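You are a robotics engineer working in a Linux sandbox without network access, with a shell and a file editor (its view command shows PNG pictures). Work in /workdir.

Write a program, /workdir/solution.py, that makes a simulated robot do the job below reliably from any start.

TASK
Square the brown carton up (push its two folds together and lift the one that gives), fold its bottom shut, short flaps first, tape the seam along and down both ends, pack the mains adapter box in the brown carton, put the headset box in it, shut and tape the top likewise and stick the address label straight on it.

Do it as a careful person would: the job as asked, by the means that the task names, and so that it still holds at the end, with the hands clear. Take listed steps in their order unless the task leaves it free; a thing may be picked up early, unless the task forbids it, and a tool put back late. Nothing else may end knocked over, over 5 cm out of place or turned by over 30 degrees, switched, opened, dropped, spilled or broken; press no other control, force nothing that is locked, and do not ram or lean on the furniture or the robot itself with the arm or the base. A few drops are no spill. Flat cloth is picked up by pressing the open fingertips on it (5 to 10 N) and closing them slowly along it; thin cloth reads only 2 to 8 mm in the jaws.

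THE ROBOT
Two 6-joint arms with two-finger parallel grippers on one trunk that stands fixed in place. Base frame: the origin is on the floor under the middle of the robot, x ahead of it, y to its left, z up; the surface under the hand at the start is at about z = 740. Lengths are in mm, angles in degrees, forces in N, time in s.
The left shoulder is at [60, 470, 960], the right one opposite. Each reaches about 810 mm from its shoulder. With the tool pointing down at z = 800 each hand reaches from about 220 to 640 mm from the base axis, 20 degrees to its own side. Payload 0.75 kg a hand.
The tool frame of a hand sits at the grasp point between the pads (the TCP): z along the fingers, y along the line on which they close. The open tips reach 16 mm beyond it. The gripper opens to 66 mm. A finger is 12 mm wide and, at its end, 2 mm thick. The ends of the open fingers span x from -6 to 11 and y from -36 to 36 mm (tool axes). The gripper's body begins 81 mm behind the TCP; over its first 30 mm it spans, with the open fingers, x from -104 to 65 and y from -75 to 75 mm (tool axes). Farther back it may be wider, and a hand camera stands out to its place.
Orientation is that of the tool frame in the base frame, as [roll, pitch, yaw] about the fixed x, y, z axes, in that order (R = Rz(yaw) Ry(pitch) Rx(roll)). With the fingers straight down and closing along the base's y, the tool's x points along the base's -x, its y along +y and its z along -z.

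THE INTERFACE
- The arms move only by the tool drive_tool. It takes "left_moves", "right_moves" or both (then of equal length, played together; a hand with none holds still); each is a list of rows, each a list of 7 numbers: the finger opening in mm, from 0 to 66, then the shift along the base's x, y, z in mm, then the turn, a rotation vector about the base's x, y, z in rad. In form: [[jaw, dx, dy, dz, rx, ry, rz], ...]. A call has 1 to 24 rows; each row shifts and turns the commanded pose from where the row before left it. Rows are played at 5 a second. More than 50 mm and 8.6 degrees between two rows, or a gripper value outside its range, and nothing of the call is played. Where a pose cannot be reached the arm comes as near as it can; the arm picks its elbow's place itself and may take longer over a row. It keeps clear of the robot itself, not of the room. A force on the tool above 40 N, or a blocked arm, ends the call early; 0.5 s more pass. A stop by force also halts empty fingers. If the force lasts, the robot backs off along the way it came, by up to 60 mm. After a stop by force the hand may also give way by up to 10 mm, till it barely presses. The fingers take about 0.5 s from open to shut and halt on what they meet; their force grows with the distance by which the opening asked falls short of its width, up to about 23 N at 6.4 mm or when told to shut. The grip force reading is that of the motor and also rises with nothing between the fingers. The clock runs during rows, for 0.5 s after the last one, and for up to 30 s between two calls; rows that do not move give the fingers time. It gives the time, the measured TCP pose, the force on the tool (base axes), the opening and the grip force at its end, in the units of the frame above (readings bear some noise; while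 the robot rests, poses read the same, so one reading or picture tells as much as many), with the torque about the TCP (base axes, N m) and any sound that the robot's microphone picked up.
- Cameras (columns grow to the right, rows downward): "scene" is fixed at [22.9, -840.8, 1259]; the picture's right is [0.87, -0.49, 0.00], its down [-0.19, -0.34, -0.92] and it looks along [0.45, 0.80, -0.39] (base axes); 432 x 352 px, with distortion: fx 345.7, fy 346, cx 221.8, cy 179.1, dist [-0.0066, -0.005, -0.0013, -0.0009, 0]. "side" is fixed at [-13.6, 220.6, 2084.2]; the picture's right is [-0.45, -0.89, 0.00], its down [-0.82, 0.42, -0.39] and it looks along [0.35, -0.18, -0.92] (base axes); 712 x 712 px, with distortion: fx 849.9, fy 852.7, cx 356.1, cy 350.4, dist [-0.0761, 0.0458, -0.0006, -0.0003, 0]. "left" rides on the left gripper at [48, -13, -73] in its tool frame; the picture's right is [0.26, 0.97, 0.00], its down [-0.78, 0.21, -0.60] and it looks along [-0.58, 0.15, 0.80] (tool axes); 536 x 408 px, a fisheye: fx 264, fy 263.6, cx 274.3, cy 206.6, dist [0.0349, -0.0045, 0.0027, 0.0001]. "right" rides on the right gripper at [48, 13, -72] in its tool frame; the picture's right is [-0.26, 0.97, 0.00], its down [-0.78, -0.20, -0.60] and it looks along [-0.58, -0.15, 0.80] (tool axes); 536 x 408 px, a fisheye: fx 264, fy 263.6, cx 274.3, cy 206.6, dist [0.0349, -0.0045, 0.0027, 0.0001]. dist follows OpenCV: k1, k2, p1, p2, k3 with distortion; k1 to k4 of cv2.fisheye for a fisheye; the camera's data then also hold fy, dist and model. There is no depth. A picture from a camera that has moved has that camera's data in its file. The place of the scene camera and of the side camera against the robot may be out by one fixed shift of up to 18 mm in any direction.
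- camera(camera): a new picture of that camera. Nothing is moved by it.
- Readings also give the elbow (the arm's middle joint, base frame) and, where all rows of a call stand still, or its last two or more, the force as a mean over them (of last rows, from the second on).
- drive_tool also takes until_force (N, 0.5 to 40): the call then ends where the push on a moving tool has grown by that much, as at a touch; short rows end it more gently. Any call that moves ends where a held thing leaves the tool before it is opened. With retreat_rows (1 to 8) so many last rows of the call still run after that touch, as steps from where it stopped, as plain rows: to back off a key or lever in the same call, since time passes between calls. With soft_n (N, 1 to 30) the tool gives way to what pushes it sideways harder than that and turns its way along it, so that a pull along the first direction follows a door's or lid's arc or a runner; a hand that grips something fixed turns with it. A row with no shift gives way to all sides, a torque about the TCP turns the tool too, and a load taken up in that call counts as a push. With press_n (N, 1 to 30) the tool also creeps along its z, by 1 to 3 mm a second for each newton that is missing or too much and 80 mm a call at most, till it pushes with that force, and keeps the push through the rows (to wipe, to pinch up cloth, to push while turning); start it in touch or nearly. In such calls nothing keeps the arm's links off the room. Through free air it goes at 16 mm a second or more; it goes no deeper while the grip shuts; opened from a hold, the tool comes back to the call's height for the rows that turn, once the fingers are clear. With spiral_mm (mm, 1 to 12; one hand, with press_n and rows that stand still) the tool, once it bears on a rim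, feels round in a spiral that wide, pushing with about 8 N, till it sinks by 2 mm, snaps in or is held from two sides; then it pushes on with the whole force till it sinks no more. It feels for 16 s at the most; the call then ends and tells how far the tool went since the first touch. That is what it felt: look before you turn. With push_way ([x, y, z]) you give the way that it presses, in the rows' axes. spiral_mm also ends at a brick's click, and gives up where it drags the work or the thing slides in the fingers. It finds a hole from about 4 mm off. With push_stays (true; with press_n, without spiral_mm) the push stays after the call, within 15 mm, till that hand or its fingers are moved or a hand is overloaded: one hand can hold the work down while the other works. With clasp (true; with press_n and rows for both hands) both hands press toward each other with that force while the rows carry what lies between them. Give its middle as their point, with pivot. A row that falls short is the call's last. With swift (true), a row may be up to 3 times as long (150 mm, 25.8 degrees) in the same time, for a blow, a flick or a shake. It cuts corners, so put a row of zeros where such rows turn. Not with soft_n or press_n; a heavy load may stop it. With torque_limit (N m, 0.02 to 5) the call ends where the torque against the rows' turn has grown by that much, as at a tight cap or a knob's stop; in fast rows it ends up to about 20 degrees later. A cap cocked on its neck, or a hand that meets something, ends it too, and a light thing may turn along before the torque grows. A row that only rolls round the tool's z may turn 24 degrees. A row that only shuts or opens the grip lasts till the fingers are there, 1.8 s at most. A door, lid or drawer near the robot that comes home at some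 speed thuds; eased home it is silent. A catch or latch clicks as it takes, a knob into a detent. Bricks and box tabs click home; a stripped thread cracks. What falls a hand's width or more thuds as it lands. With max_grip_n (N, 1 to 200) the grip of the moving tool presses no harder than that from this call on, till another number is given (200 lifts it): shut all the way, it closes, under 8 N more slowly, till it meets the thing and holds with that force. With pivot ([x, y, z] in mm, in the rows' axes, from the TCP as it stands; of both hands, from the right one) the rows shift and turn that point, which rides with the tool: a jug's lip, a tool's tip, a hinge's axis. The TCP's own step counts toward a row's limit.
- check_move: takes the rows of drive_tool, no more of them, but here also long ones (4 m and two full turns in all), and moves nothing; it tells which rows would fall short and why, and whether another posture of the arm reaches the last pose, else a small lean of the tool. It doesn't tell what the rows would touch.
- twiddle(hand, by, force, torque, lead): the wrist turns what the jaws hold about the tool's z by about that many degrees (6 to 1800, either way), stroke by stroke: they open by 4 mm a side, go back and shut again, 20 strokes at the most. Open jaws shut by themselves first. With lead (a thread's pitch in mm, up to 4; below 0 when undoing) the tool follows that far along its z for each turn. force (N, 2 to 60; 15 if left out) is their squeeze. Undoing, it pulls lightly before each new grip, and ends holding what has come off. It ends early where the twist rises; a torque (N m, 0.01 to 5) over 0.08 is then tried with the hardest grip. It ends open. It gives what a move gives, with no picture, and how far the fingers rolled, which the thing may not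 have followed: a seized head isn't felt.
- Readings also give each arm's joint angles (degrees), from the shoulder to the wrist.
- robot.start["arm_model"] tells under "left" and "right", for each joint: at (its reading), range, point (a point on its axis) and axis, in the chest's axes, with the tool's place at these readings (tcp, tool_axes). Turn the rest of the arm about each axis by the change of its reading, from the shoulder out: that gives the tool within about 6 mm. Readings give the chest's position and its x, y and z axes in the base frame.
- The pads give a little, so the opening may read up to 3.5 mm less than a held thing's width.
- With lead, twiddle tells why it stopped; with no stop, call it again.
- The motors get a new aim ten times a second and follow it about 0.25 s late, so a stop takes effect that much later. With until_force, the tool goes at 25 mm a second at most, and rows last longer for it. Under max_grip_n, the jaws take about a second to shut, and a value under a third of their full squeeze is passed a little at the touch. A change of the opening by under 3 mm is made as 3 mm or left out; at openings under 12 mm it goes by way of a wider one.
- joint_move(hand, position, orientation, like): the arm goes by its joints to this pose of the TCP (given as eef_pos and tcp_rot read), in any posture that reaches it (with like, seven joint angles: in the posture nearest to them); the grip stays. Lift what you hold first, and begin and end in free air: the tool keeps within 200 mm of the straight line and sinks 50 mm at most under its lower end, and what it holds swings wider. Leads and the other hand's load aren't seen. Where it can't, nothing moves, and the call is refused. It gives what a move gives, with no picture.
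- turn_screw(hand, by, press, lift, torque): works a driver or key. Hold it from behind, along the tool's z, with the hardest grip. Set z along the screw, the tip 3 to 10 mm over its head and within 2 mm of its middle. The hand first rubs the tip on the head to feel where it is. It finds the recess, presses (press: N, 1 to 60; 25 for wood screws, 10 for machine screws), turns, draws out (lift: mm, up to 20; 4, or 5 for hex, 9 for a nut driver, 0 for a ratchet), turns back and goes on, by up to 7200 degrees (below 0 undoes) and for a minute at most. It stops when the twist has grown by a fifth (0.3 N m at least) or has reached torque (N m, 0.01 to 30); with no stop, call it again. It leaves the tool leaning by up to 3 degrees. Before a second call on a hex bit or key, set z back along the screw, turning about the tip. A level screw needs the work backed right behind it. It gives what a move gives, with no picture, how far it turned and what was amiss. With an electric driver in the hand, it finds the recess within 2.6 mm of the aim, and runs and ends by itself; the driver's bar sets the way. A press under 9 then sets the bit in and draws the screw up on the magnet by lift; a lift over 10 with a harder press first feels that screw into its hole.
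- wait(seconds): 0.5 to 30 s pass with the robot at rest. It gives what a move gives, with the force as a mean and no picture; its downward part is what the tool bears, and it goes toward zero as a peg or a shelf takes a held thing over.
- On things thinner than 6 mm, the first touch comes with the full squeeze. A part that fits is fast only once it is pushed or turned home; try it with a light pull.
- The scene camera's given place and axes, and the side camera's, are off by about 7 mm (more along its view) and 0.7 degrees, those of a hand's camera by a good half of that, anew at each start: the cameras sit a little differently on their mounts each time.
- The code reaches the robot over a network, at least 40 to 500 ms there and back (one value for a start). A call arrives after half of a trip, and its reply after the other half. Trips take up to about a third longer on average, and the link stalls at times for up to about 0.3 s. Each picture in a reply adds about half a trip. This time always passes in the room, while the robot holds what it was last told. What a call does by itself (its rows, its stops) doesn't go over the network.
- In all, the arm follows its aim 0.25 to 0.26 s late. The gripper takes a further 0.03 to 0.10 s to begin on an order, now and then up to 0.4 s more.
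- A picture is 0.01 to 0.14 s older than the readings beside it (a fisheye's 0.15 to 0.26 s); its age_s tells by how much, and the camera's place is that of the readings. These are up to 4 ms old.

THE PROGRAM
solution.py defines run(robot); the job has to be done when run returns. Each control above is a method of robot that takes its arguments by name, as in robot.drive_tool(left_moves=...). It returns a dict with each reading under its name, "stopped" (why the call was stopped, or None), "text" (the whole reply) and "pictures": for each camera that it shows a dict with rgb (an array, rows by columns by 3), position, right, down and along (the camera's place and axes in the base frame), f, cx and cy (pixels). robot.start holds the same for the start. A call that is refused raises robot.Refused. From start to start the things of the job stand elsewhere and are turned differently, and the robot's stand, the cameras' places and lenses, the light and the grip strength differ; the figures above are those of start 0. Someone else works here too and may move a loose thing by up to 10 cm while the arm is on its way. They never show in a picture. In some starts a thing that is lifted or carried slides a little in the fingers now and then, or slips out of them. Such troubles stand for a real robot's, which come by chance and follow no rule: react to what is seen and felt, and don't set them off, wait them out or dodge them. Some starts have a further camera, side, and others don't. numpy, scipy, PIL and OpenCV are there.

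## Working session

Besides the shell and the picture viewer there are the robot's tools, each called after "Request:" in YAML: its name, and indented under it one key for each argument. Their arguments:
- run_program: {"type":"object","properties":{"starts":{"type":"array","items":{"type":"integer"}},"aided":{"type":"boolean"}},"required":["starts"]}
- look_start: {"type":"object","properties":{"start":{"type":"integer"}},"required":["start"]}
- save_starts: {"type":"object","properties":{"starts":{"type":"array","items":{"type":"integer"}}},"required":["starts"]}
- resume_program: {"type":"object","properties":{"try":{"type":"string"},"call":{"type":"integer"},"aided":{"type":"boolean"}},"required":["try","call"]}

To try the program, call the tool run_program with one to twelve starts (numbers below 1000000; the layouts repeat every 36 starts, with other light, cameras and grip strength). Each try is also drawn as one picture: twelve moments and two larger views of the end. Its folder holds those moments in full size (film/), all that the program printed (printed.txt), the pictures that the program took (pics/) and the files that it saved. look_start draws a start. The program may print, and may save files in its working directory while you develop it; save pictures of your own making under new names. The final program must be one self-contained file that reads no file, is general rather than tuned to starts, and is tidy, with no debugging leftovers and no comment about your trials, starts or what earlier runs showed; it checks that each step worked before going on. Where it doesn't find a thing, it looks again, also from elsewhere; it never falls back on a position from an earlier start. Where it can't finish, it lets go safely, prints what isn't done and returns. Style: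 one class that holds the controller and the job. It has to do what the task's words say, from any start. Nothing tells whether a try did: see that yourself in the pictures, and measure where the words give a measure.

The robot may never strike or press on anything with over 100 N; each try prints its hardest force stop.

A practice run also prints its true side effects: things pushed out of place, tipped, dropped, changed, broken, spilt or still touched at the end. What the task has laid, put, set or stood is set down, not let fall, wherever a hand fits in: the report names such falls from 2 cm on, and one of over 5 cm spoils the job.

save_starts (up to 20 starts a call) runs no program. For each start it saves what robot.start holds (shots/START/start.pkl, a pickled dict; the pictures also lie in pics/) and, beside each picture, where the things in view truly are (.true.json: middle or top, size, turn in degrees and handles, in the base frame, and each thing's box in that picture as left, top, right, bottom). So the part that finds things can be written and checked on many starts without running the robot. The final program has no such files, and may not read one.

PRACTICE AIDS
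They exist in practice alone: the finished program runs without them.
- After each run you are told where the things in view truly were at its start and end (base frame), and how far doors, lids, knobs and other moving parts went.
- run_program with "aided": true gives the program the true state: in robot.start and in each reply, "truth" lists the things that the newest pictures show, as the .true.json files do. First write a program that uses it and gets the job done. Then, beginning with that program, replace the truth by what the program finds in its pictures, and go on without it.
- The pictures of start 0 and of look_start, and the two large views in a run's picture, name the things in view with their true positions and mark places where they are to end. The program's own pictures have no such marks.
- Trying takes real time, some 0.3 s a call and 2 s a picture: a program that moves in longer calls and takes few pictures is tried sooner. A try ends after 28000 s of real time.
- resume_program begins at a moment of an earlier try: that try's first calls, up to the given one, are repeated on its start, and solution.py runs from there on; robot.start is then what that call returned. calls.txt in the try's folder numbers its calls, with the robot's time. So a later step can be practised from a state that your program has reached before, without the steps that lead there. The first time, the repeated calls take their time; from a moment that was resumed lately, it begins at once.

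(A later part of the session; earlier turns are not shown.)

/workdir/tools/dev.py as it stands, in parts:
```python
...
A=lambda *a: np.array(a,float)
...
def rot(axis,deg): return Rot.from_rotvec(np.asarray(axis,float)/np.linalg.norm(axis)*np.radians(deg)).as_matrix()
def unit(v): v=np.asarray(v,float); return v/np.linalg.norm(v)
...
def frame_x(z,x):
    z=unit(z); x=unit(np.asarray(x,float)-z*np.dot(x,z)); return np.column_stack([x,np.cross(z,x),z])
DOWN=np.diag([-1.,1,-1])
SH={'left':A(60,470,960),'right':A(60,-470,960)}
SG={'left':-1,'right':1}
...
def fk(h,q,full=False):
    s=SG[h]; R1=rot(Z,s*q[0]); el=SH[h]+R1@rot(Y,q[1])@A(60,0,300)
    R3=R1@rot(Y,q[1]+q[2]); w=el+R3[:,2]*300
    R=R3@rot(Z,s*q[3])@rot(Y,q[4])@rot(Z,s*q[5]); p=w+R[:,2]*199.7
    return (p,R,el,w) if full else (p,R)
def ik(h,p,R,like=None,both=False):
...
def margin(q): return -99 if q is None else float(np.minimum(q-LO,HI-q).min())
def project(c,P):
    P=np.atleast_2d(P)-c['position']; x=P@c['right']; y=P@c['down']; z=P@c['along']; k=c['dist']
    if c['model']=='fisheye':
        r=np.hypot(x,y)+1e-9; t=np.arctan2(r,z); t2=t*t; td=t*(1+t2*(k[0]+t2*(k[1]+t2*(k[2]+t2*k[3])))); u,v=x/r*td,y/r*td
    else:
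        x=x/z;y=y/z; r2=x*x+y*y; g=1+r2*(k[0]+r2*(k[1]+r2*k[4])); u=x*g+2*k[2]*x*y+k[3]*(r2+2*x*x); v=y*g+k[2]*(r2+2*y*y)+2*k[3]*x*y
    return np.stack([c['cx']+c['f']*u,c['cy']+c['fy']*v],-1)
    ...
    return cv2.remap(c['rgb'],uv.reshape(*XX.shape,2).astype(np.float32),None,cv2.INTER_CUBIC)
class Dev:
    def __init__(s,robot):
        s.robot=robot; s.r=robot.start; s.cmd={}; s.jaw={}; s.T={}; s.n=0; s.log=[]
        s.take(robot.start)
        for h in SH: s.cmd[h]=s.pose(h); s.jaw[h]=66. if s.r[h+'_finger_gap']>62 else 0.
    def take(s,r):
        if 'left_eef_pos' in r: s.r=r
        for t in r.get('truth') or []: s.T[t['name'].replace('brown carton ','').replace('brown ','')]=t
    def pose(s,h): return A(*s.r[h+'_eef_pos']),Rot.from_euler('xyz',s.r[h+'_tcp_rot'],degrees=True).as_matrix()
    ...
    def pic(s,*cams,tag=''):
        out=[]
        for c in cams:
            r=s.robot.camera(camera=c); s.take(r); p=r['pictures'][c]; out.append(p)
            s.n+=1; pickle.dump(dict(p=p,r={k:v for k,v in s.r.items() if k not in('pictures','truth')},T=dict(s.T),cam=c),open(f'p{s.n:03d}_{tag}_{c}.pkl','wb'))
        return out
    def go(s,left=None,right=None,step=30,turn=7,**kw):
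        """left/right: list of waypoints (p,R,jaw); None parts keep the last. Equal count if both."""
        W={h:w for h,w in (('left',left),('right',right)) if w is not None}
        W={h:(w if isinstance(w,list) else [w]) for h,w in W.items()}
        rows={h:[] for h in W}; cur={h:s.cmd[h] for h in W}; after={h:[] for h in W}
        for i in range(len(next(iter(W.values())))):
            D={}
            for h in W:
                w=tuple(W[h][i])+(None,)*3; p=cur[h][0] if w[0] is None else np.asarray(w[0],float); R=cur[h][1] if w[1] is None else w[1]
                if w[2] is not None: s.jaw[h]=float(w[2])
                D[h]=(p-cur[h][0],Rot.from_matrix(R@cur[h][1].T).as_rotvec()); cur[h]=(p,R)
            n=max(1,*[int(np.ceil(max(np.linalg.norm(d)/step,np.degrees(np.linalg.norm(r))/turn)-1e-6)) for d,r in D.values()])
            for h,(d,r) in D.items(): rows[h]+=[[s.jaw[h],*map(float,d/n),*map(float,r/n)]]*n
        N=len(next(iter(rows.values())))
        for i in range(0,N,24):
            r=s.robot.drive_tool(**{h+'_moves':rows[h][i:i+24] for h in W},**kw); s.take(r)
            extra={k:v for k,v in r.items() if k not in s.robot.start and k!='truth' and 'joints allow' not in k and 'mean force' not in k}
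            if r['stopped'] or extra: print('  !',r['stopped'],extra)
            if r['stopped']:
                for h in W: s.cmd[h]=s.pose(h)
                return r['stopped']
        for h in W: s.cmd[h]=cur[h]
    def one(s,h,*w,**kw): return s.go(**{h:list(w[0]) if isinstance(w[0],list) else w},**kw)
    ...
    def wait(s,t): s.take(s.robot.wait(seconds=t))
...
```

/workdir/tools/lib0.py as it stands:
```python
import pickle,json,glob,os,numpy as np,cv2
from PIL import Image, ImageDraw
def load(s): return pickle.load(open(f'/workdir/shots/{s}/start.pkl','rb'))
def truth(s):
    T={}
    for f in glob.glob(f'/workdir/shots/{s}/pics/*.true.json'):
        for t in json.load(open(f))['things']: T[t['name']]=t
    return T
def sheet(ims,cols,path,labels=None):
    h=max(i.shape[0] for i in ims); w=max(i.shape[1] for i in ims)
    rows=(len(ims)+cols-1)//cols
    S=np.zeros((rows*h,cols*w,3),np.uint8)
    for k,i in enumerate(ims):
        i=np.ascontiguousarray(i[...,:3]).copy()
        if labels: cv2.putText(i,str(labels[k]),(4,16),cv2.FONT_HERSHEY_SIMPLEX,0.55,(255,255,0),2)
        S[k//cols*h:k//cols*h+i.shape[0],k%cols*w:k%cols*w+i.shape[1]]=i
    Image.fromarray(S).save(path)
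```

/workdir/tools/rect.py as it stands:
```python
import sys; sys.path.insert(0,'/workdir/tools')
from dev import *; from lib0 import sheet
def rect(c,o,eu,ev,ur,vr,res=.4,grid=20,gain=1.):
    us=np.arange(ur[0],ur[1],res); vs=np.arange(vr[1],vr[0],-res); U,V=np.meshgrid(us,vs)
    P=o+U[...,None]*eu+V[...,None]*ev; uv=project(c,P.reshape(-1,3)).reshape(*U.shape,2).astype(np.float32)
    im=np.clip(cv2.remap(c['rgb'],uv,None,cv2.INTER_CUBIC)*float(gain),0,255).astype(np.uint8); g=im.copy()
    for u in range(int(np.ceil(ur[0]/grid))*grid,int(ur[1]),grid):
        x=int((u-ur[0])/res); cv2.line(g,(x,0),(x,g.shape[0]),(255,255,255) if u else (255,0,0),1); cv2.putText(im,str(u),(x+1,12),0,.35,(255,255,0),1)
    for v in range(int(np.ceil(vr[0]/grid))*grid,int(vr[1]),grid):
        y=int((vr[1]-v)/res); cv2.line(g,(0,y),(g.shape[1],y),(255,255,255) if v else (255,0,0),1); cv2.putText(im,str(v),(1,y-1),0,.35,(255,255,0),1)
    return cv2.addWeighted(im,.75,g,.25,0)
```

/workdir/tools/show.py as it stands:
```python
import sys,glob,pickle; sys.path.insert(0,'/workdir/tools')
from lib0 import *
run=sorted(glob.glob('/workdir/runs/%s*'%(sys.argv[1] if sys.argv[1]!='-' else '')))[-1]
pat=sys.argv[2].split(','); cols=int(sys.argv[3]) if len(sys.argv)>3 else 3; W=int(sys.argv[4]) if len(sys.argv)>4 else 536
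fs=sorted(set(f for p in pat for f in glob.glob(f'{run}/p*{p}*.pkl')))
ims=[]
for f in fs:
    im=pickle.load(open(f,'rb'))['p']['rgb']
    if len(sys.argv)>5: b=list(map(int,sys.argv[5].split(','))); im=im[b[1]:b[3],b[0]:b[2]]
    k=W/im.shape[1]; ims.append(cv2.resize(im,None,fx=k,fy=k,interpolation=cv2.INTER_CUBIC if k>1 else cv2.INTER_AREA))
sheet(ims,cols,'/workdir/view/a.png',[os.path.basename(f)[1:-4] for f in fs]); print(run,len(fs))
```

View /workdir/view/a.png

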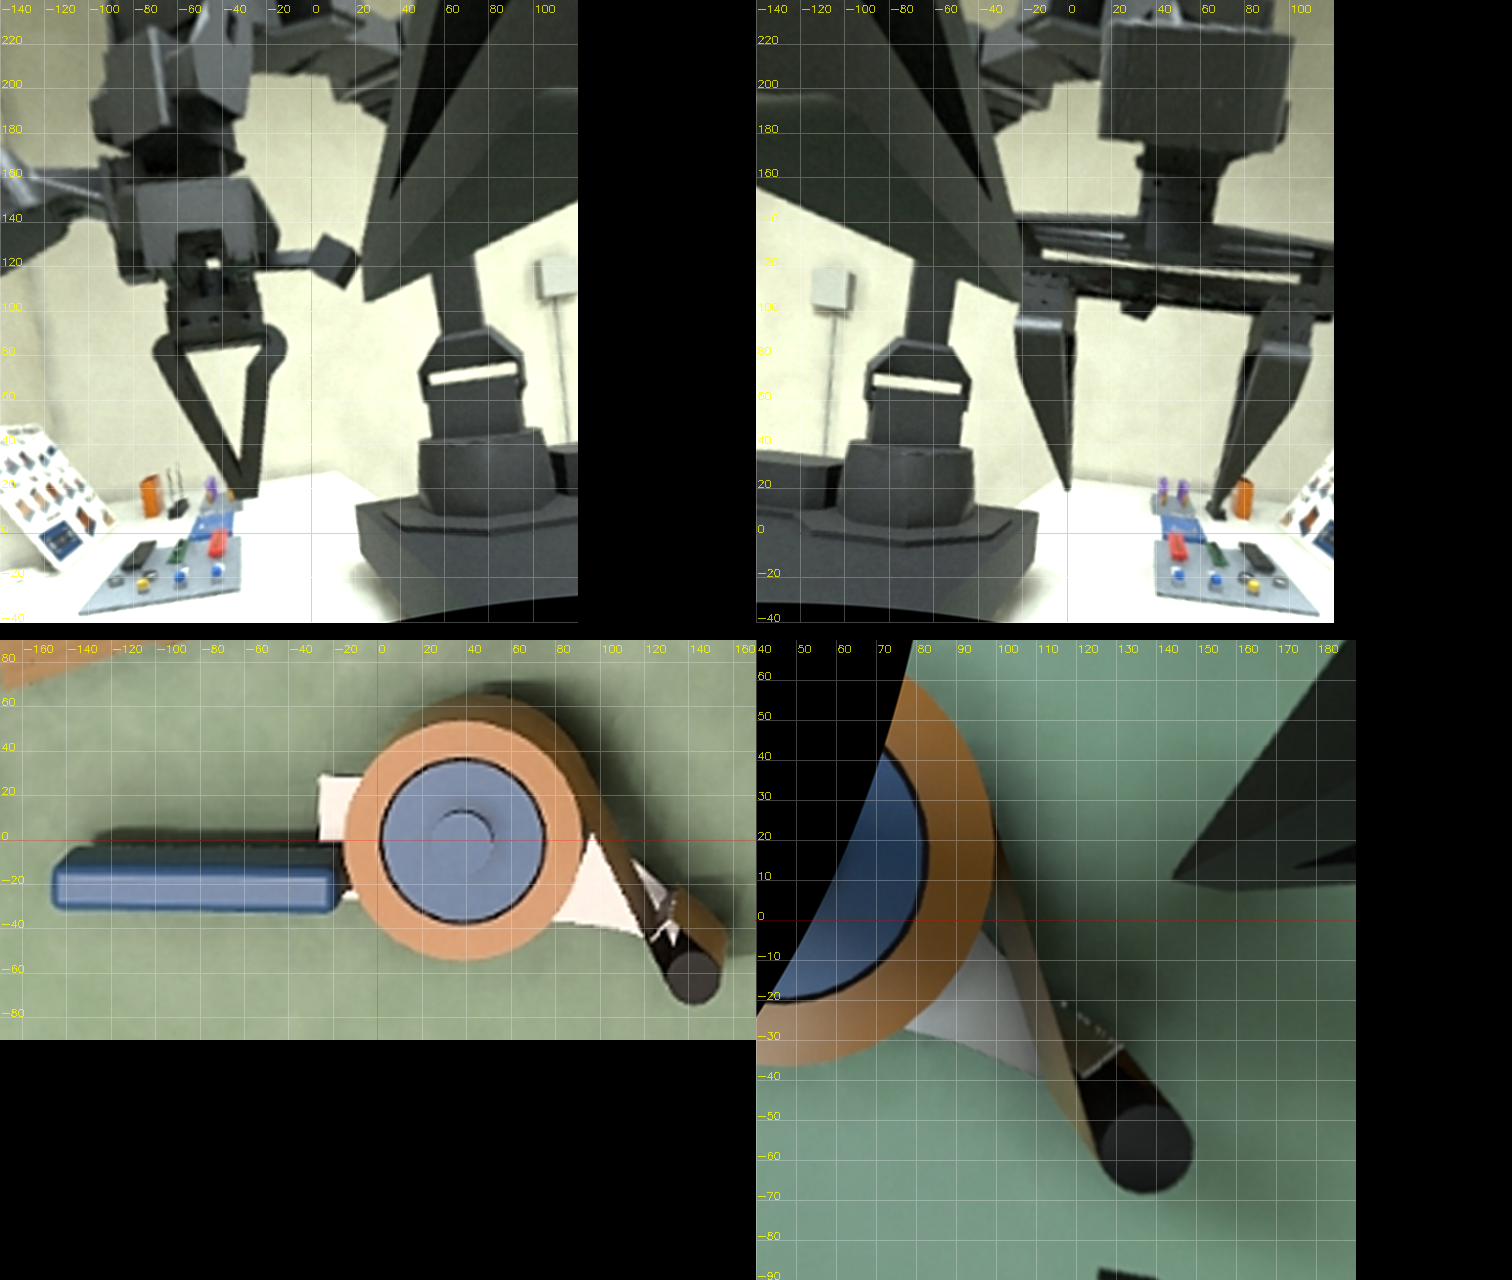

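```bash
cd /workdir; python3 -c "
import pickle,glob
F=sorted(glob.glob('runs/004*/p0*.pkl')); L=[pickle.load(open(f,'rb')) for f in F]
print(L[0]['T']['blue tape gun'], L[0]['T']['carton'])
"; ls runs/004*/pics | head -20; cat > tools/e1.py <<'E'
import sys; sys.path.insert(0,'/workdir/tools')
from dev import *; from lib0 import *
from scipy.optimize import least_squares
import itertools
def corners(t):
    R=rot(Z,t['yaw']); return A(*t['centre'])+np.array(list(itertools.product(*[(-s/2,s/2) for s in t['size']])))@R.T
def moved(c,x):
    c=dict(c); R=Rot.from_rotvec(np.radians(x[3:6])).as_matrix(); c['position']=c['position']+x[:3]
    for k in('right','down','along'): c[k]=R@c[k]
    return c
if __name__=='__main__':
  for s in range(0,12):
    d=load(s)
    for cam in ('left','right','side','scene'):
        c=d['pictures'][cam]; T=[t for t in json.load(open(f'/workdir/shots/{s}/pics/000_{cam}.true.json'))['things'] if 'box' in t and 'size' in t and 'centre' in t and 'gun' not in t['name'] and 'leaf' not in t['name']]
        def f(x):
            m=moved(c,x); o=[]
            for t in T:
                uv=project(m,corners(t)); o+=list(np.r_[uv.min(0),uv.max(0)]-t['box'])
            return np.r_[o,x[:3]/30,x[3:]/30]
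        r=least_squares(f,np.zeros(6),loss='soft_l1'); print(s,cam,len(T),r.x,'rms0 %.1f rms %.1f'%(np.sqrt(np.mean(f(np.zeros(6))**2)),np.sqrt(np.mean(r.fun**2))))
E
python3 tools/e1.py
```

```text
{'name': 'blue tape gun', 'centre': [400.0, -461.0, 769.0], 'size': [307.0, 125.0, 58.0], 'yaw': 10.0, 'tilt': 0, 'foot_top_z': [740.0, 798.0], 'handles': [[311.0, -494.0, 769.0]]} {'name': 'brown carton', 'centre': [366.0, -50.0, 742.0], 'size': [220.0, 101.0, 4.0], 'yaw': -90.0, 'tilt': 0, 'foot_top_z': [740.0, 743.0]}
000_left.json
000_left.png
000_right.json
000_right.png
000_scene.json
000_scene.png
000_side.json
000_side.png
002_right.json
002_right.png
005_right.json
005_right.png
007_right.json
007_right.png
011_right.json
011_right.png
014_right.json
014_right.png
017_right.json
017_right.png
0 left 5 [-15.1  40.9 -10.1  -8.   -0.9   3.1] rms0 9.6 rms 5.0
0 right 4 [-64.9  29.7 -97.1   7.8 -10.2  -4.8] rms0 21.8 rms 19.9
0 side 5 [  2.4 263.2 -22.3 -11.7   0.6   0.6] rms0 16.2 rms 12.5
0 scene 4 [  6.4 -28.7  -0.2   0.2  -0.1   0.4] rms0 1.9 rms 0.6
1 left 5 [-35.8  73.3 -26.3 -13.   -6.4   0.1] rms0 18.8 rms 12.4
1 right 4 [-40.6  25.4 -30.5  -0.   -6.3 -10.2] rms0 20.8 rms 14.1
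1 side 4 [ 2.  14.  -5.3 -0.3 -0.5 -0. ] rms0 3.4 rms 1.3
1 scene 4 [10.1 10.6 -9.8  0.3  0.3  0.5] rms0 1.4 rms 0.5
2 left 5 [-11.9  47.1  12.1  -7.7  -4.9   6.4] rms0 27.2 rms 13.6
2 right 3 [ -12.    15.5 -139.6   10.5  -12.5    2.3] rms0 12.0 rms 8.9
2 side 4 [ 8.4  1.4 11.6  0.4  0.4  0.4] rms0 5.4 rms 0.3
2 scene 4 [ 2.6 -0.5 11.6  0.2 -0.2  0.1] rms0 4.7 rms 4.4
3 left 4 [  8.9   1.7 -11.7   2.2  -1.3  -2.4] rms0 4.8 rms 1.3
3 right 4 [-187.5  212.9 -105.1  -17.1  -30.1  -28.1] rms0 24.5 rms 13.9
3 side 4 [-5.2 -7.5 12.3 -0.   0.4  0.2] rms0 5.3 rms 1.5
3 scene 5 [ 14.3  19.  -22.1  -2.8   1.5  -1.9] rms0 7.6 rms 3.1
4 left 5 [ -87.7   99.8 -148.3  -34.4  -23.5    3.8] rms0 27.1 rms 6.2
4 right 4 [-19.7  16.3 -18.5  -7.2  -9.9   7.8] rms0 20.4 rms 20.0
4 side 4 [18.7  9.2 14.2 -0.7  0.9 -0.4] rms0 2.9 rms 2.4
4 scene 4 [ -3.  -12.7  -6.8  -0.6  -0.   -0.1] rms0 5.2 rms 0.8
5 left 5 [-67.   -0.9 -34.4  -8.7  -8.9   2.9] rms0 22.9 rms 9.4
5 right 3 [-174.1   36.5 -128.     2.2  -29.8  -11.4] rms0 29.0 rms 23.4
5 side 4 [ 5.4 22.9  5.  -2.   0.3  0.3] rms0 3.9 rms 1.3
5 scene 5 [ 9.5 21.6 -6.8 -1.5  1.  -1.7] rms0 8.3 rms 5.3
6 left 5 [-14.   58.2  -3.   -8.   -2.   -5.9] rms0 20.2 rms 15.0
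6 right 4 [-76.   53.6   2.4  -3.6 -10.5 -13.2] rms0 18.4 rms 10.1
6 side 5 [ -46.4  471.2 -112.8  -27.7   -0.5    3.2] rms0 21.5 rms 14.3
6 scene 4 [-6.3  0.8 -3.8 -0.5  0.4 -0.2] rms0 4.0 rms 0.3
7 left 4 [ 1.4  7.9 -0.4 -1.3 -0.3  1.9] rms0 3.6 rms 1.3
7 right 4 [ -83.6   74.6 -166.5   10.3  -22.7  -11.2] rms0 29.0 rms 23.2
7 side 4 [ 3.8 25.6 20.2 -1.1  0.7  0.4] rms0 5.8 rms 2.8
7 scene 5 [18.5 32.2 -1.6 -2.6  1.7 -2. ] rms0 7.2 rms 4.3
8 left 5 [-5.1 33.4 -2.6 -6.4 -0.7  0.3] rms0 22.1 rms 17.9
8 right 4 [-137.6   37.4 -110.6    4.8  -22.6   -7.2] rms0 15.0 rms 9.8
8 side 4 [-2.1 -0.9  1.2 -0.8 -0.6  0.4] rms0 7.4 rms 1.6
8 scene 4 [ 3.2  0.8 12.1 -1.   0.4  0.1] rms0 4.3 rms 0.8
9 left 4 [ 3.4 -9.3 19.4 -1.   1.8 -1. ] rms0 6.7 rms 0.8
9 right 4 [-24.9 -21.2  -5.2  -2.7  -9.3   0.9] rms0 15.5 rms 11.4
9 side 4 [16.6 16.9  4.5 -0.9  1.3  0.2] rms0 2.9 rms 1.0
9 scene 5 [-3.8 68.7  6.6 -3.4  1.  -2.4] rms0 6.7 rms 2.9
10 left 5 [10.5  8.1  8.   0.1  4.7  3.4] rms0 25.0 rms 23.5
10 right 2 [-54.2  19.1 -53.    2.   -9.4  -3.6] rms0 5.0 rms 0.8
10 side 5 [ -5.3 228.8  10.1 -10.1   0.5  -1.2] rms0 18.5 rms 14.6
10 scene 4 [-14.9  -1.1   7.4  -0.4  -0.2  -0.8] rms0 2.7 rms 0.6
11 left 5 [-14.3  29.3 -25.3  -6.   -3.4  -1.7] rms0 10.7 rms 9.1
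11 right 2 [165.7  50.3  -9.7  -4.4  13.9  22.1] rms0 13.0 rms 4.6
11 side 4 [ 7.   2.5 16.9  0.3  0.8 -0. ] rms0 3.4 rms 1.1
11 scene 5 [ 36.4  44.  -12.2  -1.7   2.5  -2. ] rms0 12.6 rms 10.1
```

```bash
cd /workdir
cat > solution.py <<'E'
import sys; sys.path.insert(0,'/workdir/tools')
from dev import *
def okpath(h,a,b,q):
    for t in np.linspace(0,1,25)[1:]:
        R=Rot.from_rotvec(Rot.from_matrix(b[1]@a[1].T).as_rotvec()*t).as_matrix()@a[1]; n=ik(h,a[0]+(b[0]-a[0])*t,R,q)
        if margin(n)<5 or np.abs(n-q).max()>15: return None
        q=n
    return q
def run(robot):
    d=Dev(robot); rng=np.random.default_rng(1); c=A(*d.T['carton']['centre'])+A(0,-75,0)
    park={'left':A(330,400,1050),'right':A(330,-480,1050)}
    d.go(left=(park['left'],DOWN,66),right=(park['right'],DOWN,66)); d.pic('side','scene','right',tag='ref')
    for h in ('right','left'):
        n=0
        while n<36:
            p=A(rng.uniform(200,430),rng.uniform(-380,50) if h=='right' else rng.uniform(-120,250),rng.uniform(860,1020))
            z=unit(c+rng.normal(0,50,3)*[1,1,0]-p)
            R=frame_x(z,rot(Z,rng.uniform(-150,150))@-X); R=R@rot(Y,rng.uniform(0,25))
            if R[2,2]>-.3 or okpath(h,d.cmd[h],(p,R),d.q(h)) is None: continue
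            d.one(h,p,R,66,step=40,turn=8); d.wait(.5); d.pic(h,tag='cal'); n+=1
        d.one(h,park[h],DOWN,66)
E
```

```text
(no output)
```

Request:
run_program:
  starts: [24,17,0]
  aided: true

```text
start 24: the simulator could not run this start; take another

start 17: the program ran to its end; ended at 382 s after 222 calls; force stops 0; side effects: none; picture: runs/005_start17/film.png
truly, at the start (base frame, mm): brown carton middle [366.0, 0.0, 742.0], turned -90.0 degrees; mains adapter box middle [370.0, 208.0, 758.0], turned -178.0 degrees; brown carton inside top [321.0, 0.0, 818.0], turned -90.0 degrees; headset box middle [370.0, 327.0, 756.0], turned 116.0 degrees; address label middle [481.0, 255.0, 815.0], turned -90.0 degrees; brown carton front bottom flap middle [277.0, 0.0, 742.0], turned to 0.0 degrees (shut 90.0, open 0.0); brown carton left bottom flap middle [281.0, 35.0, 748.0], turned to 0.0 degrees (shut 90.0, open 0.0); brown carton left wall middle [366.0, 35.0, 748.0], turned to 2.0 degrees (shut 90.0, open 0.0); brown carton back bottom flap middle [277.0, -150.0, 751.0], turned to 0.0 degrees (shut 90.0, open 0.0); brown carton back wall middle [366.0, -150.0, 751.0], turned to 178.0 degrees (shut 90.0, open 0.0); brown carton left top flap middle [451.0, 35.0, 748.0], turned to 0.0 degrees (shut 90.0, open 0.0); brown carton front top flap middle [455.0, 0.0, 742.0], turned to 0.0 degrees (shut 90.0, open 0.0); brown carton back top flap middle [455.0, -150.0, 751.0], turned to 0.0 degrees (shut 90.0, open 0.0); label feeder middle [507.0, 255.0, 777.0], turned -90.0 degrees; blue tape gun middle [400.0, -411.0, 769.0], turned 10.0 degrees
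truly, at the end (base frame, mm): brown carton middle [366.0, 0.0, 742.0], turned -90.0 degrees; mains adapter box middle [370.0, 208.0, 758.0], turned -178.0 degrees; brown carton inside top [321.0, 0.0, 818.0], turned -90.0 degrees; headset box middle [370.0, 327.0, 756.0], turned 116.0 degrees; address label middle [481.0, 255.0, 815.0], turned -90.0 degrees; blue tape gun middle [400.0, -411.0, 769.0], turned 10.0 degrees; label feeder middle [507.0, 255.0, 777.0], turned -90.0 degrees; burnt heater middle [456.0, -669.0, 783.0], turned -90.0 degrees; scrap tray middle [316.0, -695.0, 755.0], turned -90.0 degrees; new heater middle [456.0, -721.0, 783.0], turned -90.0 degrees; heater stand middle [456.0, -695.0, 748.0], turned -90.0 degrees; brown carton right wall middle [366.0, -185.0, 744.0], turned to 2.0 degrees (shut 90.0, open 0.0); brown carton right bottom flap middle [281.0, -185.0, 744.0], turned to -0.0 degrees (shut 90.0, open 0.0); brown carton right top flap middle [451.0, -185.0, 744.0], turned to -0.0 degrees (shut 90.0, open 0.0); brown carton back wall middle [366.0, -150.0, 751.0], turned to 178.0 degrees (shut 90.0, open 0.0); brown carton back bottom flap middle [277.0, -150.0, 751.0], turned to 0.0 degrees (shut 90.0, open 0.0)
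truly, parts that move: brown carton front bottom flap turns from 90 (shut) to 0 (open) degrees: 0 at the start, 0 to 0 on the way, 0 at the end; brown carton left bottom flap turns from 90 (shut) to 0 (open) degrees: 0 at the start, 0 to 0 on the way, 0 at the end; brown carton left wall turns from 90 (shut) to 0 (open) degrees: 2 at the start, 2 to 2 on the way, 2 at the end; brown carton back bottom flap turns from 90 (shut) to 0 (open) degrees: 0 at the start, 0 to 0 on the way, 0 at the end; brown carton back wall turns from 90 (shut) to 0 (open) degrees: 178 at the start, 178 to 178 on the way, 178 at the end; brown carton left top flap turns from 90 (shut) to 0 (open) degrees: 0 at the start, 0 to 0 on the way, 0 at the end; brown carton front top flap turns from 90 (shut) to 0 (open) degrees: 0 at the start, 0 to 0 on the way, 0 at the end; brown carton back top flap turns from 90 (shut) to 0 (open) degrees: 0 at the start, 0 to 0 on the way, 0 at the end

start 0: the simulator could not run this start; take another
```

```bash
cd /workdir; ls -la --time-style=full-iso runs/*/p001* runs/*/p075*
```

```text
-rw-r--r-- 1 agent agent  662332 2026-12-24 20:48:00.149375744 +0000 runs/004_start24/p001_gun_right.pkl
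-rw-r--r-- 1 agent agent 1527274 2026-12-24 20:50:15.692643138 +0000 runs/005_start0/p001_ref_side.pkl
-rw-r--r-- 1 agent agent 1526852 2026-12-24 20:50:19.380643273 +0000 runs/005_start17/p001_ref_side.pkl
-rw-r--r-- 1 agent agent  662935 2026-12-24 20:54:10.994603540 +0000 runs/005_start17/p075_cal_left.pkl
-rw-r--r-- 1 agent agent 1526847 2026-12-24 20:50:19.003421627 +0000 runs/005_start24/p001_ref_side.pkl
```

```bash
cd /workdir; for r in 005_start0 005_start24; do ls -la --time-style=full-iso runs/$r | tail -4; cat runs/$r/printed.txt | tail -5; done; ps aux | head -20; python3 -c "
import sys,glob; sys.path.insert(0,'tools')
from dev import *
for r in ('005_start0','005_start24'):
    f=sorted(glob.glob(f'runs/{r}/p0*.pkl'))[-1]; d=pickle.load(open(f,'rb')); print(f,d['r']['left_joint angles'],d['r']['right_joint angles'])
"
```

```text
-rw-r--r-- 1 agent agent  662445 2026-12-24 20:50:31.559373239 +0000 p008_cal_right.pkl
drwxr-xr-x 2 agent agent    4096 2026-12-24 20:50:31.550662970 +0000 pics
-rw-r--r-- 1 agent agent     158 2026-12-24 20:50:30.130025054 +0000 printed.txt
-rw-r--r-- 1 agent agent    1118 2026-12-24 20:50:12.341265315 +0000 solution.py
  ! None {'right hand out of reach, approached as far as the arm can': "row 4 (row 4: the arm would meet the robot's body; short by 3.0 mm and 6.0 degrees)"}
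-rw-r--r-- 1 agent agent  662994 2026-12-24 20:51:35.789654511 +0000 p029_cal_right.pkl
drwxr-xr-x 2 agent agent    4096 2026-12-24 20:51:35.781627131 +0000 pics
-rw-r--r-- 1 agent agent     171 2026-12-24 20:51:34.450415360 +0000 printed.txt
-rw-r--r-- 1 agent agent    1118 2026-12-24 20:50:15.577097282 +0000 solution.py
  ! None {'right hand out of reach, approached as far as the arm can': "row 14 (row 14: the arm can't take that pose from this posture; short by 9.0 mm and 6.0 degrees)"}
USER       PID %CPU %MEM    VSZ   RSS TTY      STAT START   TIME COMMAND
root         1  0.1  0.3  64712 12872 ?        S<Ll Dec24   0:54 /process_api --firecracker-init --addr 0.0.0.0:2024 --max-ws-buffer-size 32768 --block-local-connections --log-vsock-port 5002 --control-vsock-port 5001 --listen-vsock-port 2024 --tcp-readiness-only --auth-required
root         2  0.0  0.0      0     0 ?        S    Dec24   0:00 [kthreadd]
root         3  0.0  0.0      0     0 ?        S    Dec24   0:00 [pool_workqueue_release]
root         4  0.0  0.0      0     0 ?        I<   Dec24   0:00 [kworker/R-rcu_gp]
root         5  0.0  0.0      0     0 ?        I<   Dec24   0:00 [kworker/R-sync_wq]
root         6  0.0  0.0      0     0 ?        I<   Dec24   0:00 [kworker/R-kvfree_rcu_reclaim]
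root         7  0.0  0.0      0     0 ?        I<   Dec24   0:00 [kworker/R-slub_flushwq]
root         8  0.0  0.0      0     0 ?        I<   Dec24   0:00 [kworker/R-netns]
root        10  0.0  0.0      0     0 ?        I<   Dec24   0:00 [kworker/0:0H-kblockd]
root        13  0.0  0.0      0     0 ?        I<   Dec24   0:00 [kworker/R-mm_percpu_wq]
root        14  0.0  0.0      0     0 ?        S    Dec24   0:00 [ksoftirqd/0]
root        15  0.0  0.0      0     0 ?        I    Dec24   0:01 [rcu_preempt]
root        16  0.0  0.0      0     0 ?        S    Dec24   0:00 [rcu_exp_par_gp_kthread_worker/0]
root        17  0.0  0.0      0     0 ?        S    Dec24   0:00 [rcu_exp_gp_kthread_worker]
root        18  0.0  0.0      0     0 ?        S    Dec24   0:00 [migration/0]
root        19  0.0  0.0      0     0 ?        I<   Dec24   0:00 [kworker/R-vmap_drain]
root        20  0.0  0.0      0     0 ?        I<   Dec24   0:00 [kworker/R-vmap_drain_helpers]
root        21  0.0  0.0      0     0 ?        S    Dec24   0:00 [cpuhp/0]
root        22  0.0  0.0      0     0 ?        S    Dec24   0:00 [cpuhp/1]
runs/005_start0/p008_cal_right.pkl [14.1, -15.1, 0.0, 108.0, 0.5, 87.2, 14.2] [81.8, 34.8, 0.0, 103.4, -66.6, 80.4, 1.3]
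runs/005_start24/p029_cal_right.pkl [14.3, -15.2, 0.0, 107.6, 0.5, 87.2, 14.3] [40.9, -36.6, 0.0, 160.3, -26.8, 5.2, -146.4]
```

```bash
cd /workdir
python3 - <<'E'
import re
s=open('/workdir/tools/dev.py').read()
s=s.replace("""    def __init__(s,robot):
        s.robot=robot;""","""    def __init__(s,robot,limit=420):
        watchdog(limit)
        s.robot=robot;""")
s=s.replace("class Dev:","""def watchdog(limit):
    import threading,sys
    def end(): print('WATCHDOG'); sys.stdout.flush(); os._exit(3)
    t=threading.Timer(limit,end); t.daemon=True; t.start()
class Dev:""")
s=s.replace("            if r['stopped']:\n                for h in W: s.cmd[h]=s.pose(h)\n                return r['stopped']","            if r['stopped'] or any('out of reach' in k for k in extra):\n                for h in W: s.cmd[h]=s.pose(h)\n                return r['stopped'] or 'short'")
open('/workdir/tools/dev.py','w').write(s)
E
cat > tools/e2.py <<'E'
import sys,glob; sys.path.insert(0,'/workdir/tools')
from dev import *; from lib0 import *; from e1 import moved
from scipy.optimize import least_squares
from scipy.ndimage import map_coordinates, gaussian_filter
def feat(rgb):
    f=np.log(cv2.GaussianBlur(rgb.astype(np.float32),(0,0),.7)+6); return f[...,0]-f[...,1], cv2.GaussianBlur(rgb.astype(np.float32),(0,0),.7).max(2)
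def fit(c,segs,x0=None):
    F,V=feat(c['rgb']); P=[];N=[]
    for a,b,n in segs:
        for t in np.linspace(.03,.97,int(np.linalg.norm(b-a)/5)): P.append(a+(b-a)*t); N.append((unit(b-a),n))
    P=np.array(P); D=np.array([n[0] for n in N]); O=np.array([n[1] for n in N]); x=np.zeros(6) if x0 is None else x0
    for rng_ in (45,25,10,5,4):
        m=moved(c,x); uv=project(m,P); t=project(m,P+D)-uv; n=np.stack([t[:,1],-t[:,0]],1); n/=np.linalg.norm(n,axis=1)[:,None]
        n*=np.sign(((project(m,P+O)-uv)*n).sum(1))[:,None]
        s=np.arange(-rng_-5,rng_+5.1,.5); Q=uv[:,None]+s[None,:,None]*n[:,None]
        f=map_coordinates(F,[Q[...,1],Q[...,0]],order=1,cval=0); v=map_coordinates(V,[Q[...,1],Q[...,0]],order=1,cval=0)
        k=8; g=(f[:,k-3:-k-3]-f[:,k+3:-k+3 or None]); ok=(f[:,:-2*k]>.12)&(f[:,2*k:]<-.08)&(v[:,:-2*k]>45)&(v[:,2*k:]>45); g=np.where(ok,g,0)
        j=g.argmax(1); good=g.max(1)>.12; T=uv+s[k:-k][j][:,None]*n
        if good.sum()<25: return None
        def res(x): return np.r_[((project(moved(c,x),P[good])-T[good])*n[good]).sum(1),x[:3]/15,x[3:]/4]
        r=least_squares(res,x,loss='soft_l1',f_scale=max(1,rng_/8)); x=r.x
    cov=np.linalg.inv(r.jac.T@r.jac)
    return x,good.sum(),np.sqrt(np.mean(r.fun[:-6]**2)),np.sqrt(np.diag(cov)),T[good],r.jac[:-6].T@r.jac[:-6]
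def flat(t):
    c=A(*t['centre']); e=rot(Z,t['yaw'])@X; f=np.cross(Z,e); g=lambda a,b,z:c*[1,1,0]+a*e+b*f+z*Z
    return [(g(-111.5,-123,745),g(-111.5,123,745),-e),(g(261,-123,749),g(261,123,749),e),(g(-110,-126,746),g(260,-126,748),-f),(g(-110,126,746),g(260,126,748),f)]
if __name__=='__main__':
  for run in ('005_start17','005_start24'):
    out=[];ims=[]
    for f in sorted(glob.glob(f'/workdir/runs/{run}/p*cal*.pkl')):
        d=pickle.load(open(f,'rb')); c=d['p']; h=d['cam']; segs=flat(d['T']['carton']); o=fit(c,segs)
        if o is None: continue
        x=o[0]; q=np.delete(A(*d['r'][h+'_joint angles']),2); p=A(*d['r'][h+'_eef_pos']); R=Rot.from_euler('xyz',d['r'][h+'_tcp_rot'],degrees=True).as_matrix()
        Rr=Rot.from_rotvec(np.radians(x[3:])).as_matrix(); tip=c['position']+x[:3]+Rr@(p-c['position'])-p
        if len(out)%3==0: print(h[0],q.astype(int),'tcp',tip,'rot(tool)',R.T@x[3:],o[1],'%.2f'%o[2],o[3][[0,2,3]])
        out.append(dict(h=h,q=q,p=p,R=R,x=x,c={k:v for k,v in c.items() if k!='rgb'},H=o[5],rms=o[2],n=o[1],f=f,F=d['r'][h+'_ft_force']))
        im=c['rgb'].copy()
        for a,b,n in segs:
            L=np.linspace(a,b,20); cv2.polylines(im,[project(c,L).astype(np.int32)],False,(255,0,0),1); cv2.polylines(im,[project(moved(c,x),L).astype(np.int32)],False,(0,255,255),1)
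        ims.append(im)
    pickle.dump(out,open(f'/workdir/tools/cal_{run}.pkl','wb'))
    if run.endswith('17'): sheet(ims[::12],3,'/workdir/view/a.png')
E
time python3 tools/e2.py
```

```text
r [-13  -9 131  55  78   8] tcp [ -8.6   0.3 -18.1] rot(tool) [ 4.5  2.5 -1.6] 239 0.81 [1.8 1.2 0.1]
r [ 41  19  81  22  64 163] tcp [ -1.1 -23.3 -11.3] rot(tool) [-1.4 -1.8 -2.4] 179 1.19 [3.1 1.1 0.2]
r [ 74  18 107 -42  51 129] tcp [13.5 -4.2  9. ] rot(tool) [-0.9 -2.2 -3.6] 151 1.01 [1.  1.  0.2]
r [ 47  49  48   7 101  63] tcp [  6.6 -11.1  -6.1] rot(tool) [ 4.9 -3.5  0. ] 102 0.62 [2.1 0.9 0.4]
r [ 14   2 111  46  68  17] tcp [ -5.5 -11.  -17.9] rot(tool) [ 3.7  1.7 -2.6] 200 0.95 [2.4 0.7 0.1]
r [ 10  22 112  52  74 -33] tcp [ -8.   -5.4 -11.8] rot(tool) [ 1.8  4.7 -2.1] 200 1.25 [1.3 0.5 0.1]
r [  4 -52 147  40  66  26] tcp [  1.2  -9.4 -25.8] rot(tool) [ 3.5  1.2 -2.8] 191 0.79 [1.6 3.6 0.2]
r [ 23 -36 165 108  21  73] tcp [ -4.8   5.9 -13.3] rot(tool) [ 4.2 -1.  -4. ] 222 0.78 [1.3 1.2 0.1]
r [ 12  31 100  69  79  32] tcp [-11.1  -7.2 -16.6] rot(tool) [ 5.2  0.8 -1.5] 186 1.10 [1.2 0.9 0.1]
r [52 20 83 -8 66 87] tcp [ 10.5 -16.2  -3.6] rot(tool) [ 1.9 -2.9 -2.4] 137 1.01 [4.3 1.  0.6]
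r [-10  25 110  53  83 163] tcp [-0.7 10.  -2.6] rot(tool) [-5.3 -5.3 -1.5] 183 0.84 [2.7 1.4 0.1]
r [ 33 -33 147  37  26  52] tcp [  3.9  -9.4 -13.4] rot(tool) [ 3.1  1.9 -3.6] 170 0.93 [5.  5.6 0.2]
l [ 28   0 135  94  39  10] tcp [-5.   1.  -2.6] rot(tool) [-1.5 -2.2 -1.7] 224 1.15 [3.  1.7 0.1]
l [ 32  -2 152 110  49 -77] tcp [-3.9  4.5 -9.5] rot(tool) [-2.2  1.1 -1.5] 219 0.77 [0.7 2.  0.1]
l [ 90  54  40 -51  95   5] tcp [-4.3 -5.6 -1.2] rot(tool) [-0.4 -3.7 -1. ] 134 0.72 [0.9 4.3 0.3]
l [31 42 70 54 75  8] tcp [-8.2 -2.1 -3.9] rot(tool) [-1.8 -2.5 -1.4] 214 1.62 [2.6 0.8 0.1]
l [ 44  20  88  24  40 169] tcp [ -9.  -10.7   8. ] rot(tool) [ 1.5  1.5 -0. ] 210 1.23 [2.4 1.1 0.2]
l [ 44  17  91  43  42 167] tcp [-14.8  -8.1   6.6] rot(tool) [2.2 2.4 0.6] 211 1.28 [2.9 0.8 0.2]
l [ 59  -2 136  37   7  12] tcp [-0.2  0.7  3.6] rot(tool) [ 0.7 -0.7 -1.1] 228 0.91 [0.5 1.8 0.2]
l [39 12 99 28 52  0] tcp [ 6.  -0.  -3.7] rot(tool) [-0.2 -0.7 -1.2] 163 1.29 [3.3 2.7 0.4]
l [ 10  23  93  56  84 102] tcp [-12.7   0.2   3. ] rot(tool) [ 3.4 -0.6 -1.4] 171 0.92 [3.8 2.4 0.1]
l [ 42  13 106  66  52  41] tcp [-5.4 -1.4 -1.4] rot(tool) [ 0.2 -2.1 -1.7] 184 1.10 [2.4 1.3 0.2]
l [ 31  -9 131  59  41  39] tcp [-1.4  1.6  0. ] rot(tool) [-0.3 -1.5 -1.1] 199 1.03 [4.5 2.7 0.2]
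l [ 26  19 132  91  64 -17] tcp [-11.6   2.3  -7.6] rot(tool) [-1.9 -2.  -1.6] 195 1.05 [1.2 1.4 0.1]
r [-11 -13 132  51  74  15] tcp [-12.2  -0.9 -16.4] rot(tool) [ 3.  -1.6 -8.2] 203 0.93 [2.8 1.8 0.1]
r [ 44  24  72  12  75 168] tcp [ 4.8 -4.9 -1.7] rot(tool) [-3.8  2.1 -8. ] 188 1.36 [5.7 2.  0.2]
r [ 76  26  94 -38  71 115] tcp [-4.4 21.9  5.5] rot(tool) [-4.5 -2.1 -8. ] 187 1.16 [0.9 0.7 0.2]
r [ 43  23  89  24  50 119] tcp [-0.1  7.4  1.8] rot(tool) [-2.9 -1.7 -9.5] 187 1.19 [1.9 0.4 0.2]
r [  7   8 100  29  85 -98] tcp [-10.  -11.7 -16.7] rot(tool) [ 0.1  3.8 -7.6] 224 1.14 [1.8 0.7 0.1]
r [  0 -35 138  39  71 -37] tcp [-11.   -6.1 -16.6] rot(tool) [ 2.8  1.2 -8. ] 244 0.78 [1.1 2.1 0.2]
r [-11 -25 158  80  60  61] tcp [ -6.4  -5.2 -18.7] rot(tool) [ 2.2 -3.4 -7.8] 226 0.78 [1.5 1.2 0.1]
r [ 41  27  86  -7  74 159] tcp [ 9.8  0.7 -4.6] rot(tool) [-4.9  0.1 -8.3] 102 0.94 [2.  0.9 0.4]
r [ 50  11  96  -2  75 -72] tcp [  1.2 -16.4  -2.3] rot(tool) [ 3.7  1.3 -8.1] 176 0.78 [1.9 0.6 0.2]
real	0m5.860s
user	0m5.578s
sys	0m0.371s
```

View /workdir/view/a.png

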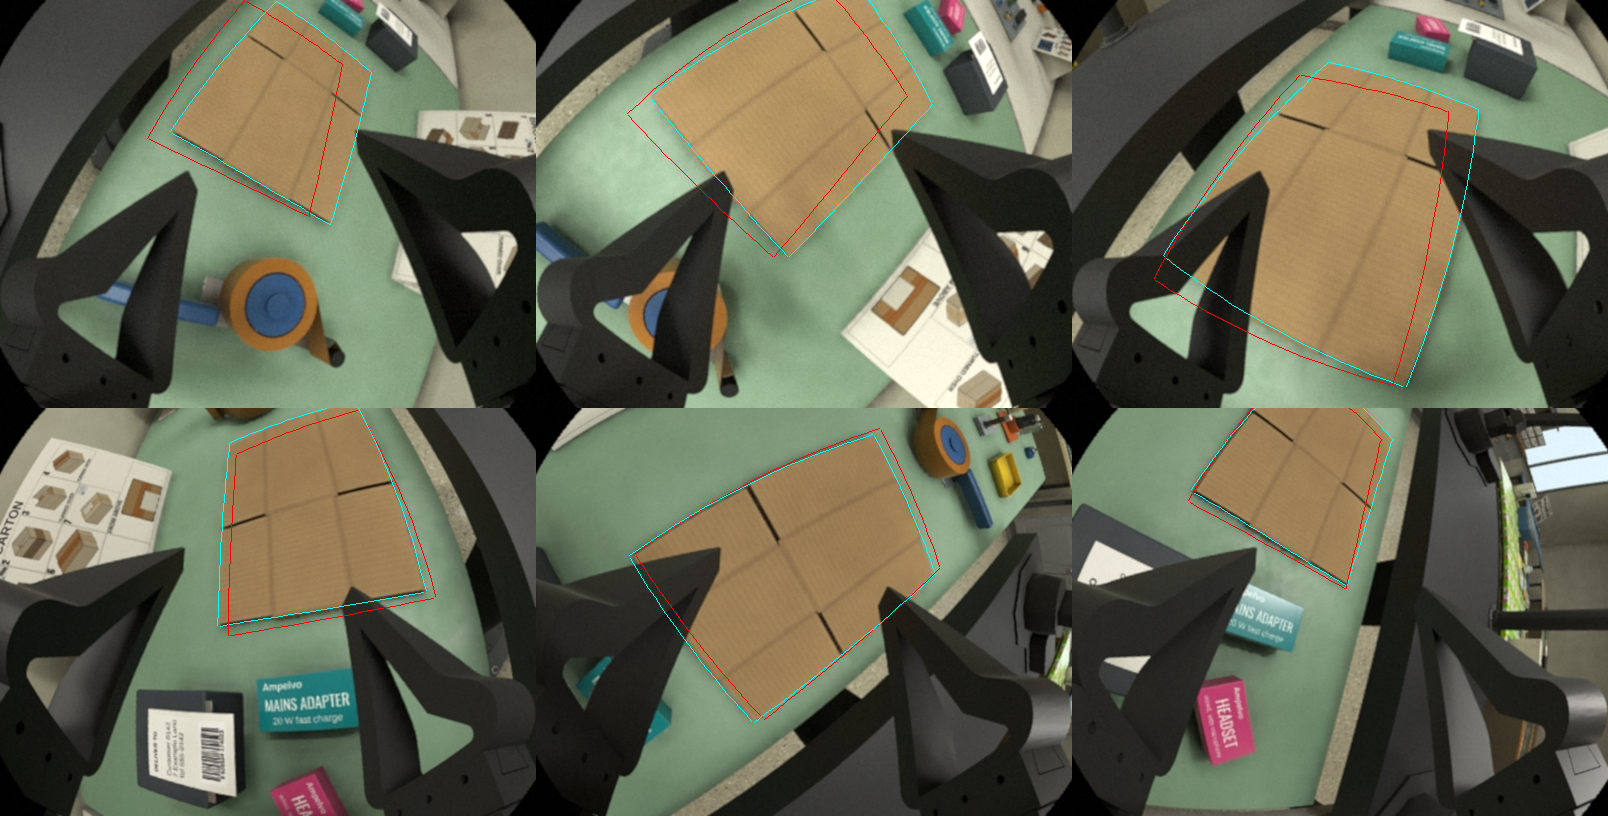

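```bash
cd /workdir; cat > tools/e3.py <<'E'
import sys,glob; sys.path.insert(0,'/workdir/tools')
from dev import *
from scipy.optimize import least_squares
np.set_printoptions(precision=2)
def axes(h,q):
    s=SG[h]; R1=rot(Z,s*q[0]); el=SH[h]+R1@rot(Y,q[1])@A(60,0,300); R3=R1@rot(Y,q[1]+q[2]); w=el+R3[:,2]*300
    R4=R3@rot(Z,s*q[3]); R5=R4@rot(Y,q[4]); R=R5@rot(Z,s*q[5])
    return np.array([s*Z,R1[:,1],R1[:,1],s*R3[:,2],R4[:,1],s*R5[:,2]]),np.array([SH[h],SH[h],el,w,w,w]),R
def grav(h,q):
    ax,pt,R=axes(h,q); el,w=pt[2],pt[3]
    M=[(0.8,(SH[h]+el)/2+(el-SH[h])*.15,1),(0.75,el+(w-el)*.6,2),(0.75,w+R@A(-15,0,80),5)]
    return np.array([sum(ax[j]@np.cross(c-pt[j],-9.81*m*Z)/1000 for m,c,k in M if k>=j) for j in range(6)])
for run in ('005_start17','005_start24'):
  L=pickle.load(open(f'/workdir/tools/cal_{run}.pkl','rb'))
  for h in SH:
    D=[o for o in L if o['h']==h and o['rms']<1.7]
    if not D: continue
    prev=None
    for o in D:
        o['g']=grav(h,o['q']); o['dir']=np.zeros(6) if prev is None else np.sign(o['q']-prev); prev=o['q']
        w,V=np.linalg.eigh(o['H']+1e-6*np.eye(6)); cov=V@np.diag(1/w)@V.T*4+np.diag([1,1,1,.04,.04,.04]); o['W']=np.linalg.cholesky(np.linalg.inv(cov)).T
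    def pred(o,x):
        dq=x[:6]+x[12:18]*o['g']+x[18:24]*np.tanh(o['g']/.03)+x[24:30]*o['dir']
        p0,R0=fk(h,o['q']); p1,R1=fk(h,o['q']+dq); cp=R0.T@(o['c']['position']-p0)
        return np.r_[p1+R1@(cp+x[6:9])-o['c']['position'],np.degrees(Rot.from_matrix(R1@Rot.from_rotvec(np.radians(x[9:12])).as_matrix()@R0.T).as_rotvec())]
    for name,pri in (('off',[4,0,0,0]),('off+comp',[4,2,0,0]),('off+comp+play',[4,2,1,0]),('all',[4,2,1,1])):
        sg=np.r_[[pri[0]]*6,[4]*3,[.5]*3,[pri[1]]*6,[pri[2]]*6,[pri[3]]*6]+1e-4
        r=least_squares(lambda y:np.r_[np.concatenate([o['W']@(pred(o,y*sg)-o['x']) for o in D]),y],np.zeros(30),loss='soft_l1'); x=r.x*sg
        E=np.array([pred(o,x)-o['x'] for o in D])
        print(run[4:],h,name,'chi %.2f'%np.sqrt(np.mean(r.fun[:-30]**2)),'med err',np.median(np.abs(E),0))
        if name in('off','all'): print('   off',x[:6],'cam',x[6:12],*(('\n   comp',x[12:18],'play',x[18:24],'dir',x[24:]) if name=='all' else ()))
E
time timeout 300 python3 tools/e3.py
```

```text
start17 left off chi 1.47 med err [5.18 2.14 3.91 0.52 0.84 0.3 ]
   off [ 0.95 -0.03  0.32 -0.84 -2.1   2.24] cam [ 2.69  3.36 -2.11 -0.07 -0.16 -0.09]
start17 left off+comp chi 1.41 med err [4.93 2.49 3.57 0.47 0.86 0.32]
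start17 left off+comp+play chi 1.41 med err [4.99 2.47 3.56 0.47 0.87 0.32]
start17 left all chi 1.38 med err [4.52 2.39 3.73 0.46 0.9  0.22]
   off [ 0.94 -0.94  0.7  -0.84 -2.13  2.34] cam [ 2.    3.25  0.45 -0.07 -0.11 -0.09] 
   comp [0.   0.06 0.   1.27 0.55 0.56] play [ 0.   -0.06  0.04 -0.08  0.   -0.06] dir [ 0.09  0.04  0.03  0.01 -0.01 -0.06]
start17 right off chi 1.95 med err [3.45 3.74 3.23 0.66 0.6  0.35]
   off [ 0.49 -0.11  0.22 -4.19  1.65 -0.78] cam [-6.56 -2.64  3.72 -0.2   0.57  0.01]
start17 right off+comp chi 1.77 med err [2.84 4.36 3.5  0.66 0.55 0.34]
start17 right off+comp+play chi 1.76 med err [2.66 4.36 3.5  0.65 0.51 0.34]
start17 right all chi 1.75 med err [2.48 4.05 3.48 0.62 0.52 0.31]
   off [ 0.49  1.25 -0.2  -4.1   1.95 -0.93] cam [-5.87 -3.4   3.28 -0.36  0.34  0.01] 
   comp [-0.   -0.17 -0.01  0.44 -0.33  0.2 ] play [ 0.   -0.   -0.01 -0.02  0.13  0.15] dir [-0.05  0.02 -0.01  0.04 -0.02 -0.04]
start24 right off chi 7.40 med err [2.81 4.58 5.6  0.84 0.62 0.13]
   off [ 2.   -0.35  0.87 -4.18 -2.24 -4.81] cam [ 1.58  6.58 -1.67 -0.32  0.37 -0.1 ]
start24 right off+comp chi 7.38 med err [2.13 5.3  5.29 0.8  0.57 0.15]
start24 right off+comp+play chi 7.38 med err [2.31 5.39 5.26 0.85 0.54 0.17]
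start24 right all chi 7.34 med err [2.17 4.82 4.98 0.88 0.55 0.16]
   off [ 1.91 -1.11  0.86 -4.03 -2.07 -4.99] cam [ 1.47  6.76  0.32 -0.18  0.26 -0.1 ] 
   comp [-0.    0.06 -0.    1.6   0.42  0.05] play [-0.    0.17  0.05 -0.12 -0.01  0.1 ] dir [ 0.07  0.1   0.18 -0.1   0.09  0.06]
real	0m20.598s
user	0m20.734s
sys	0m0.028s
```

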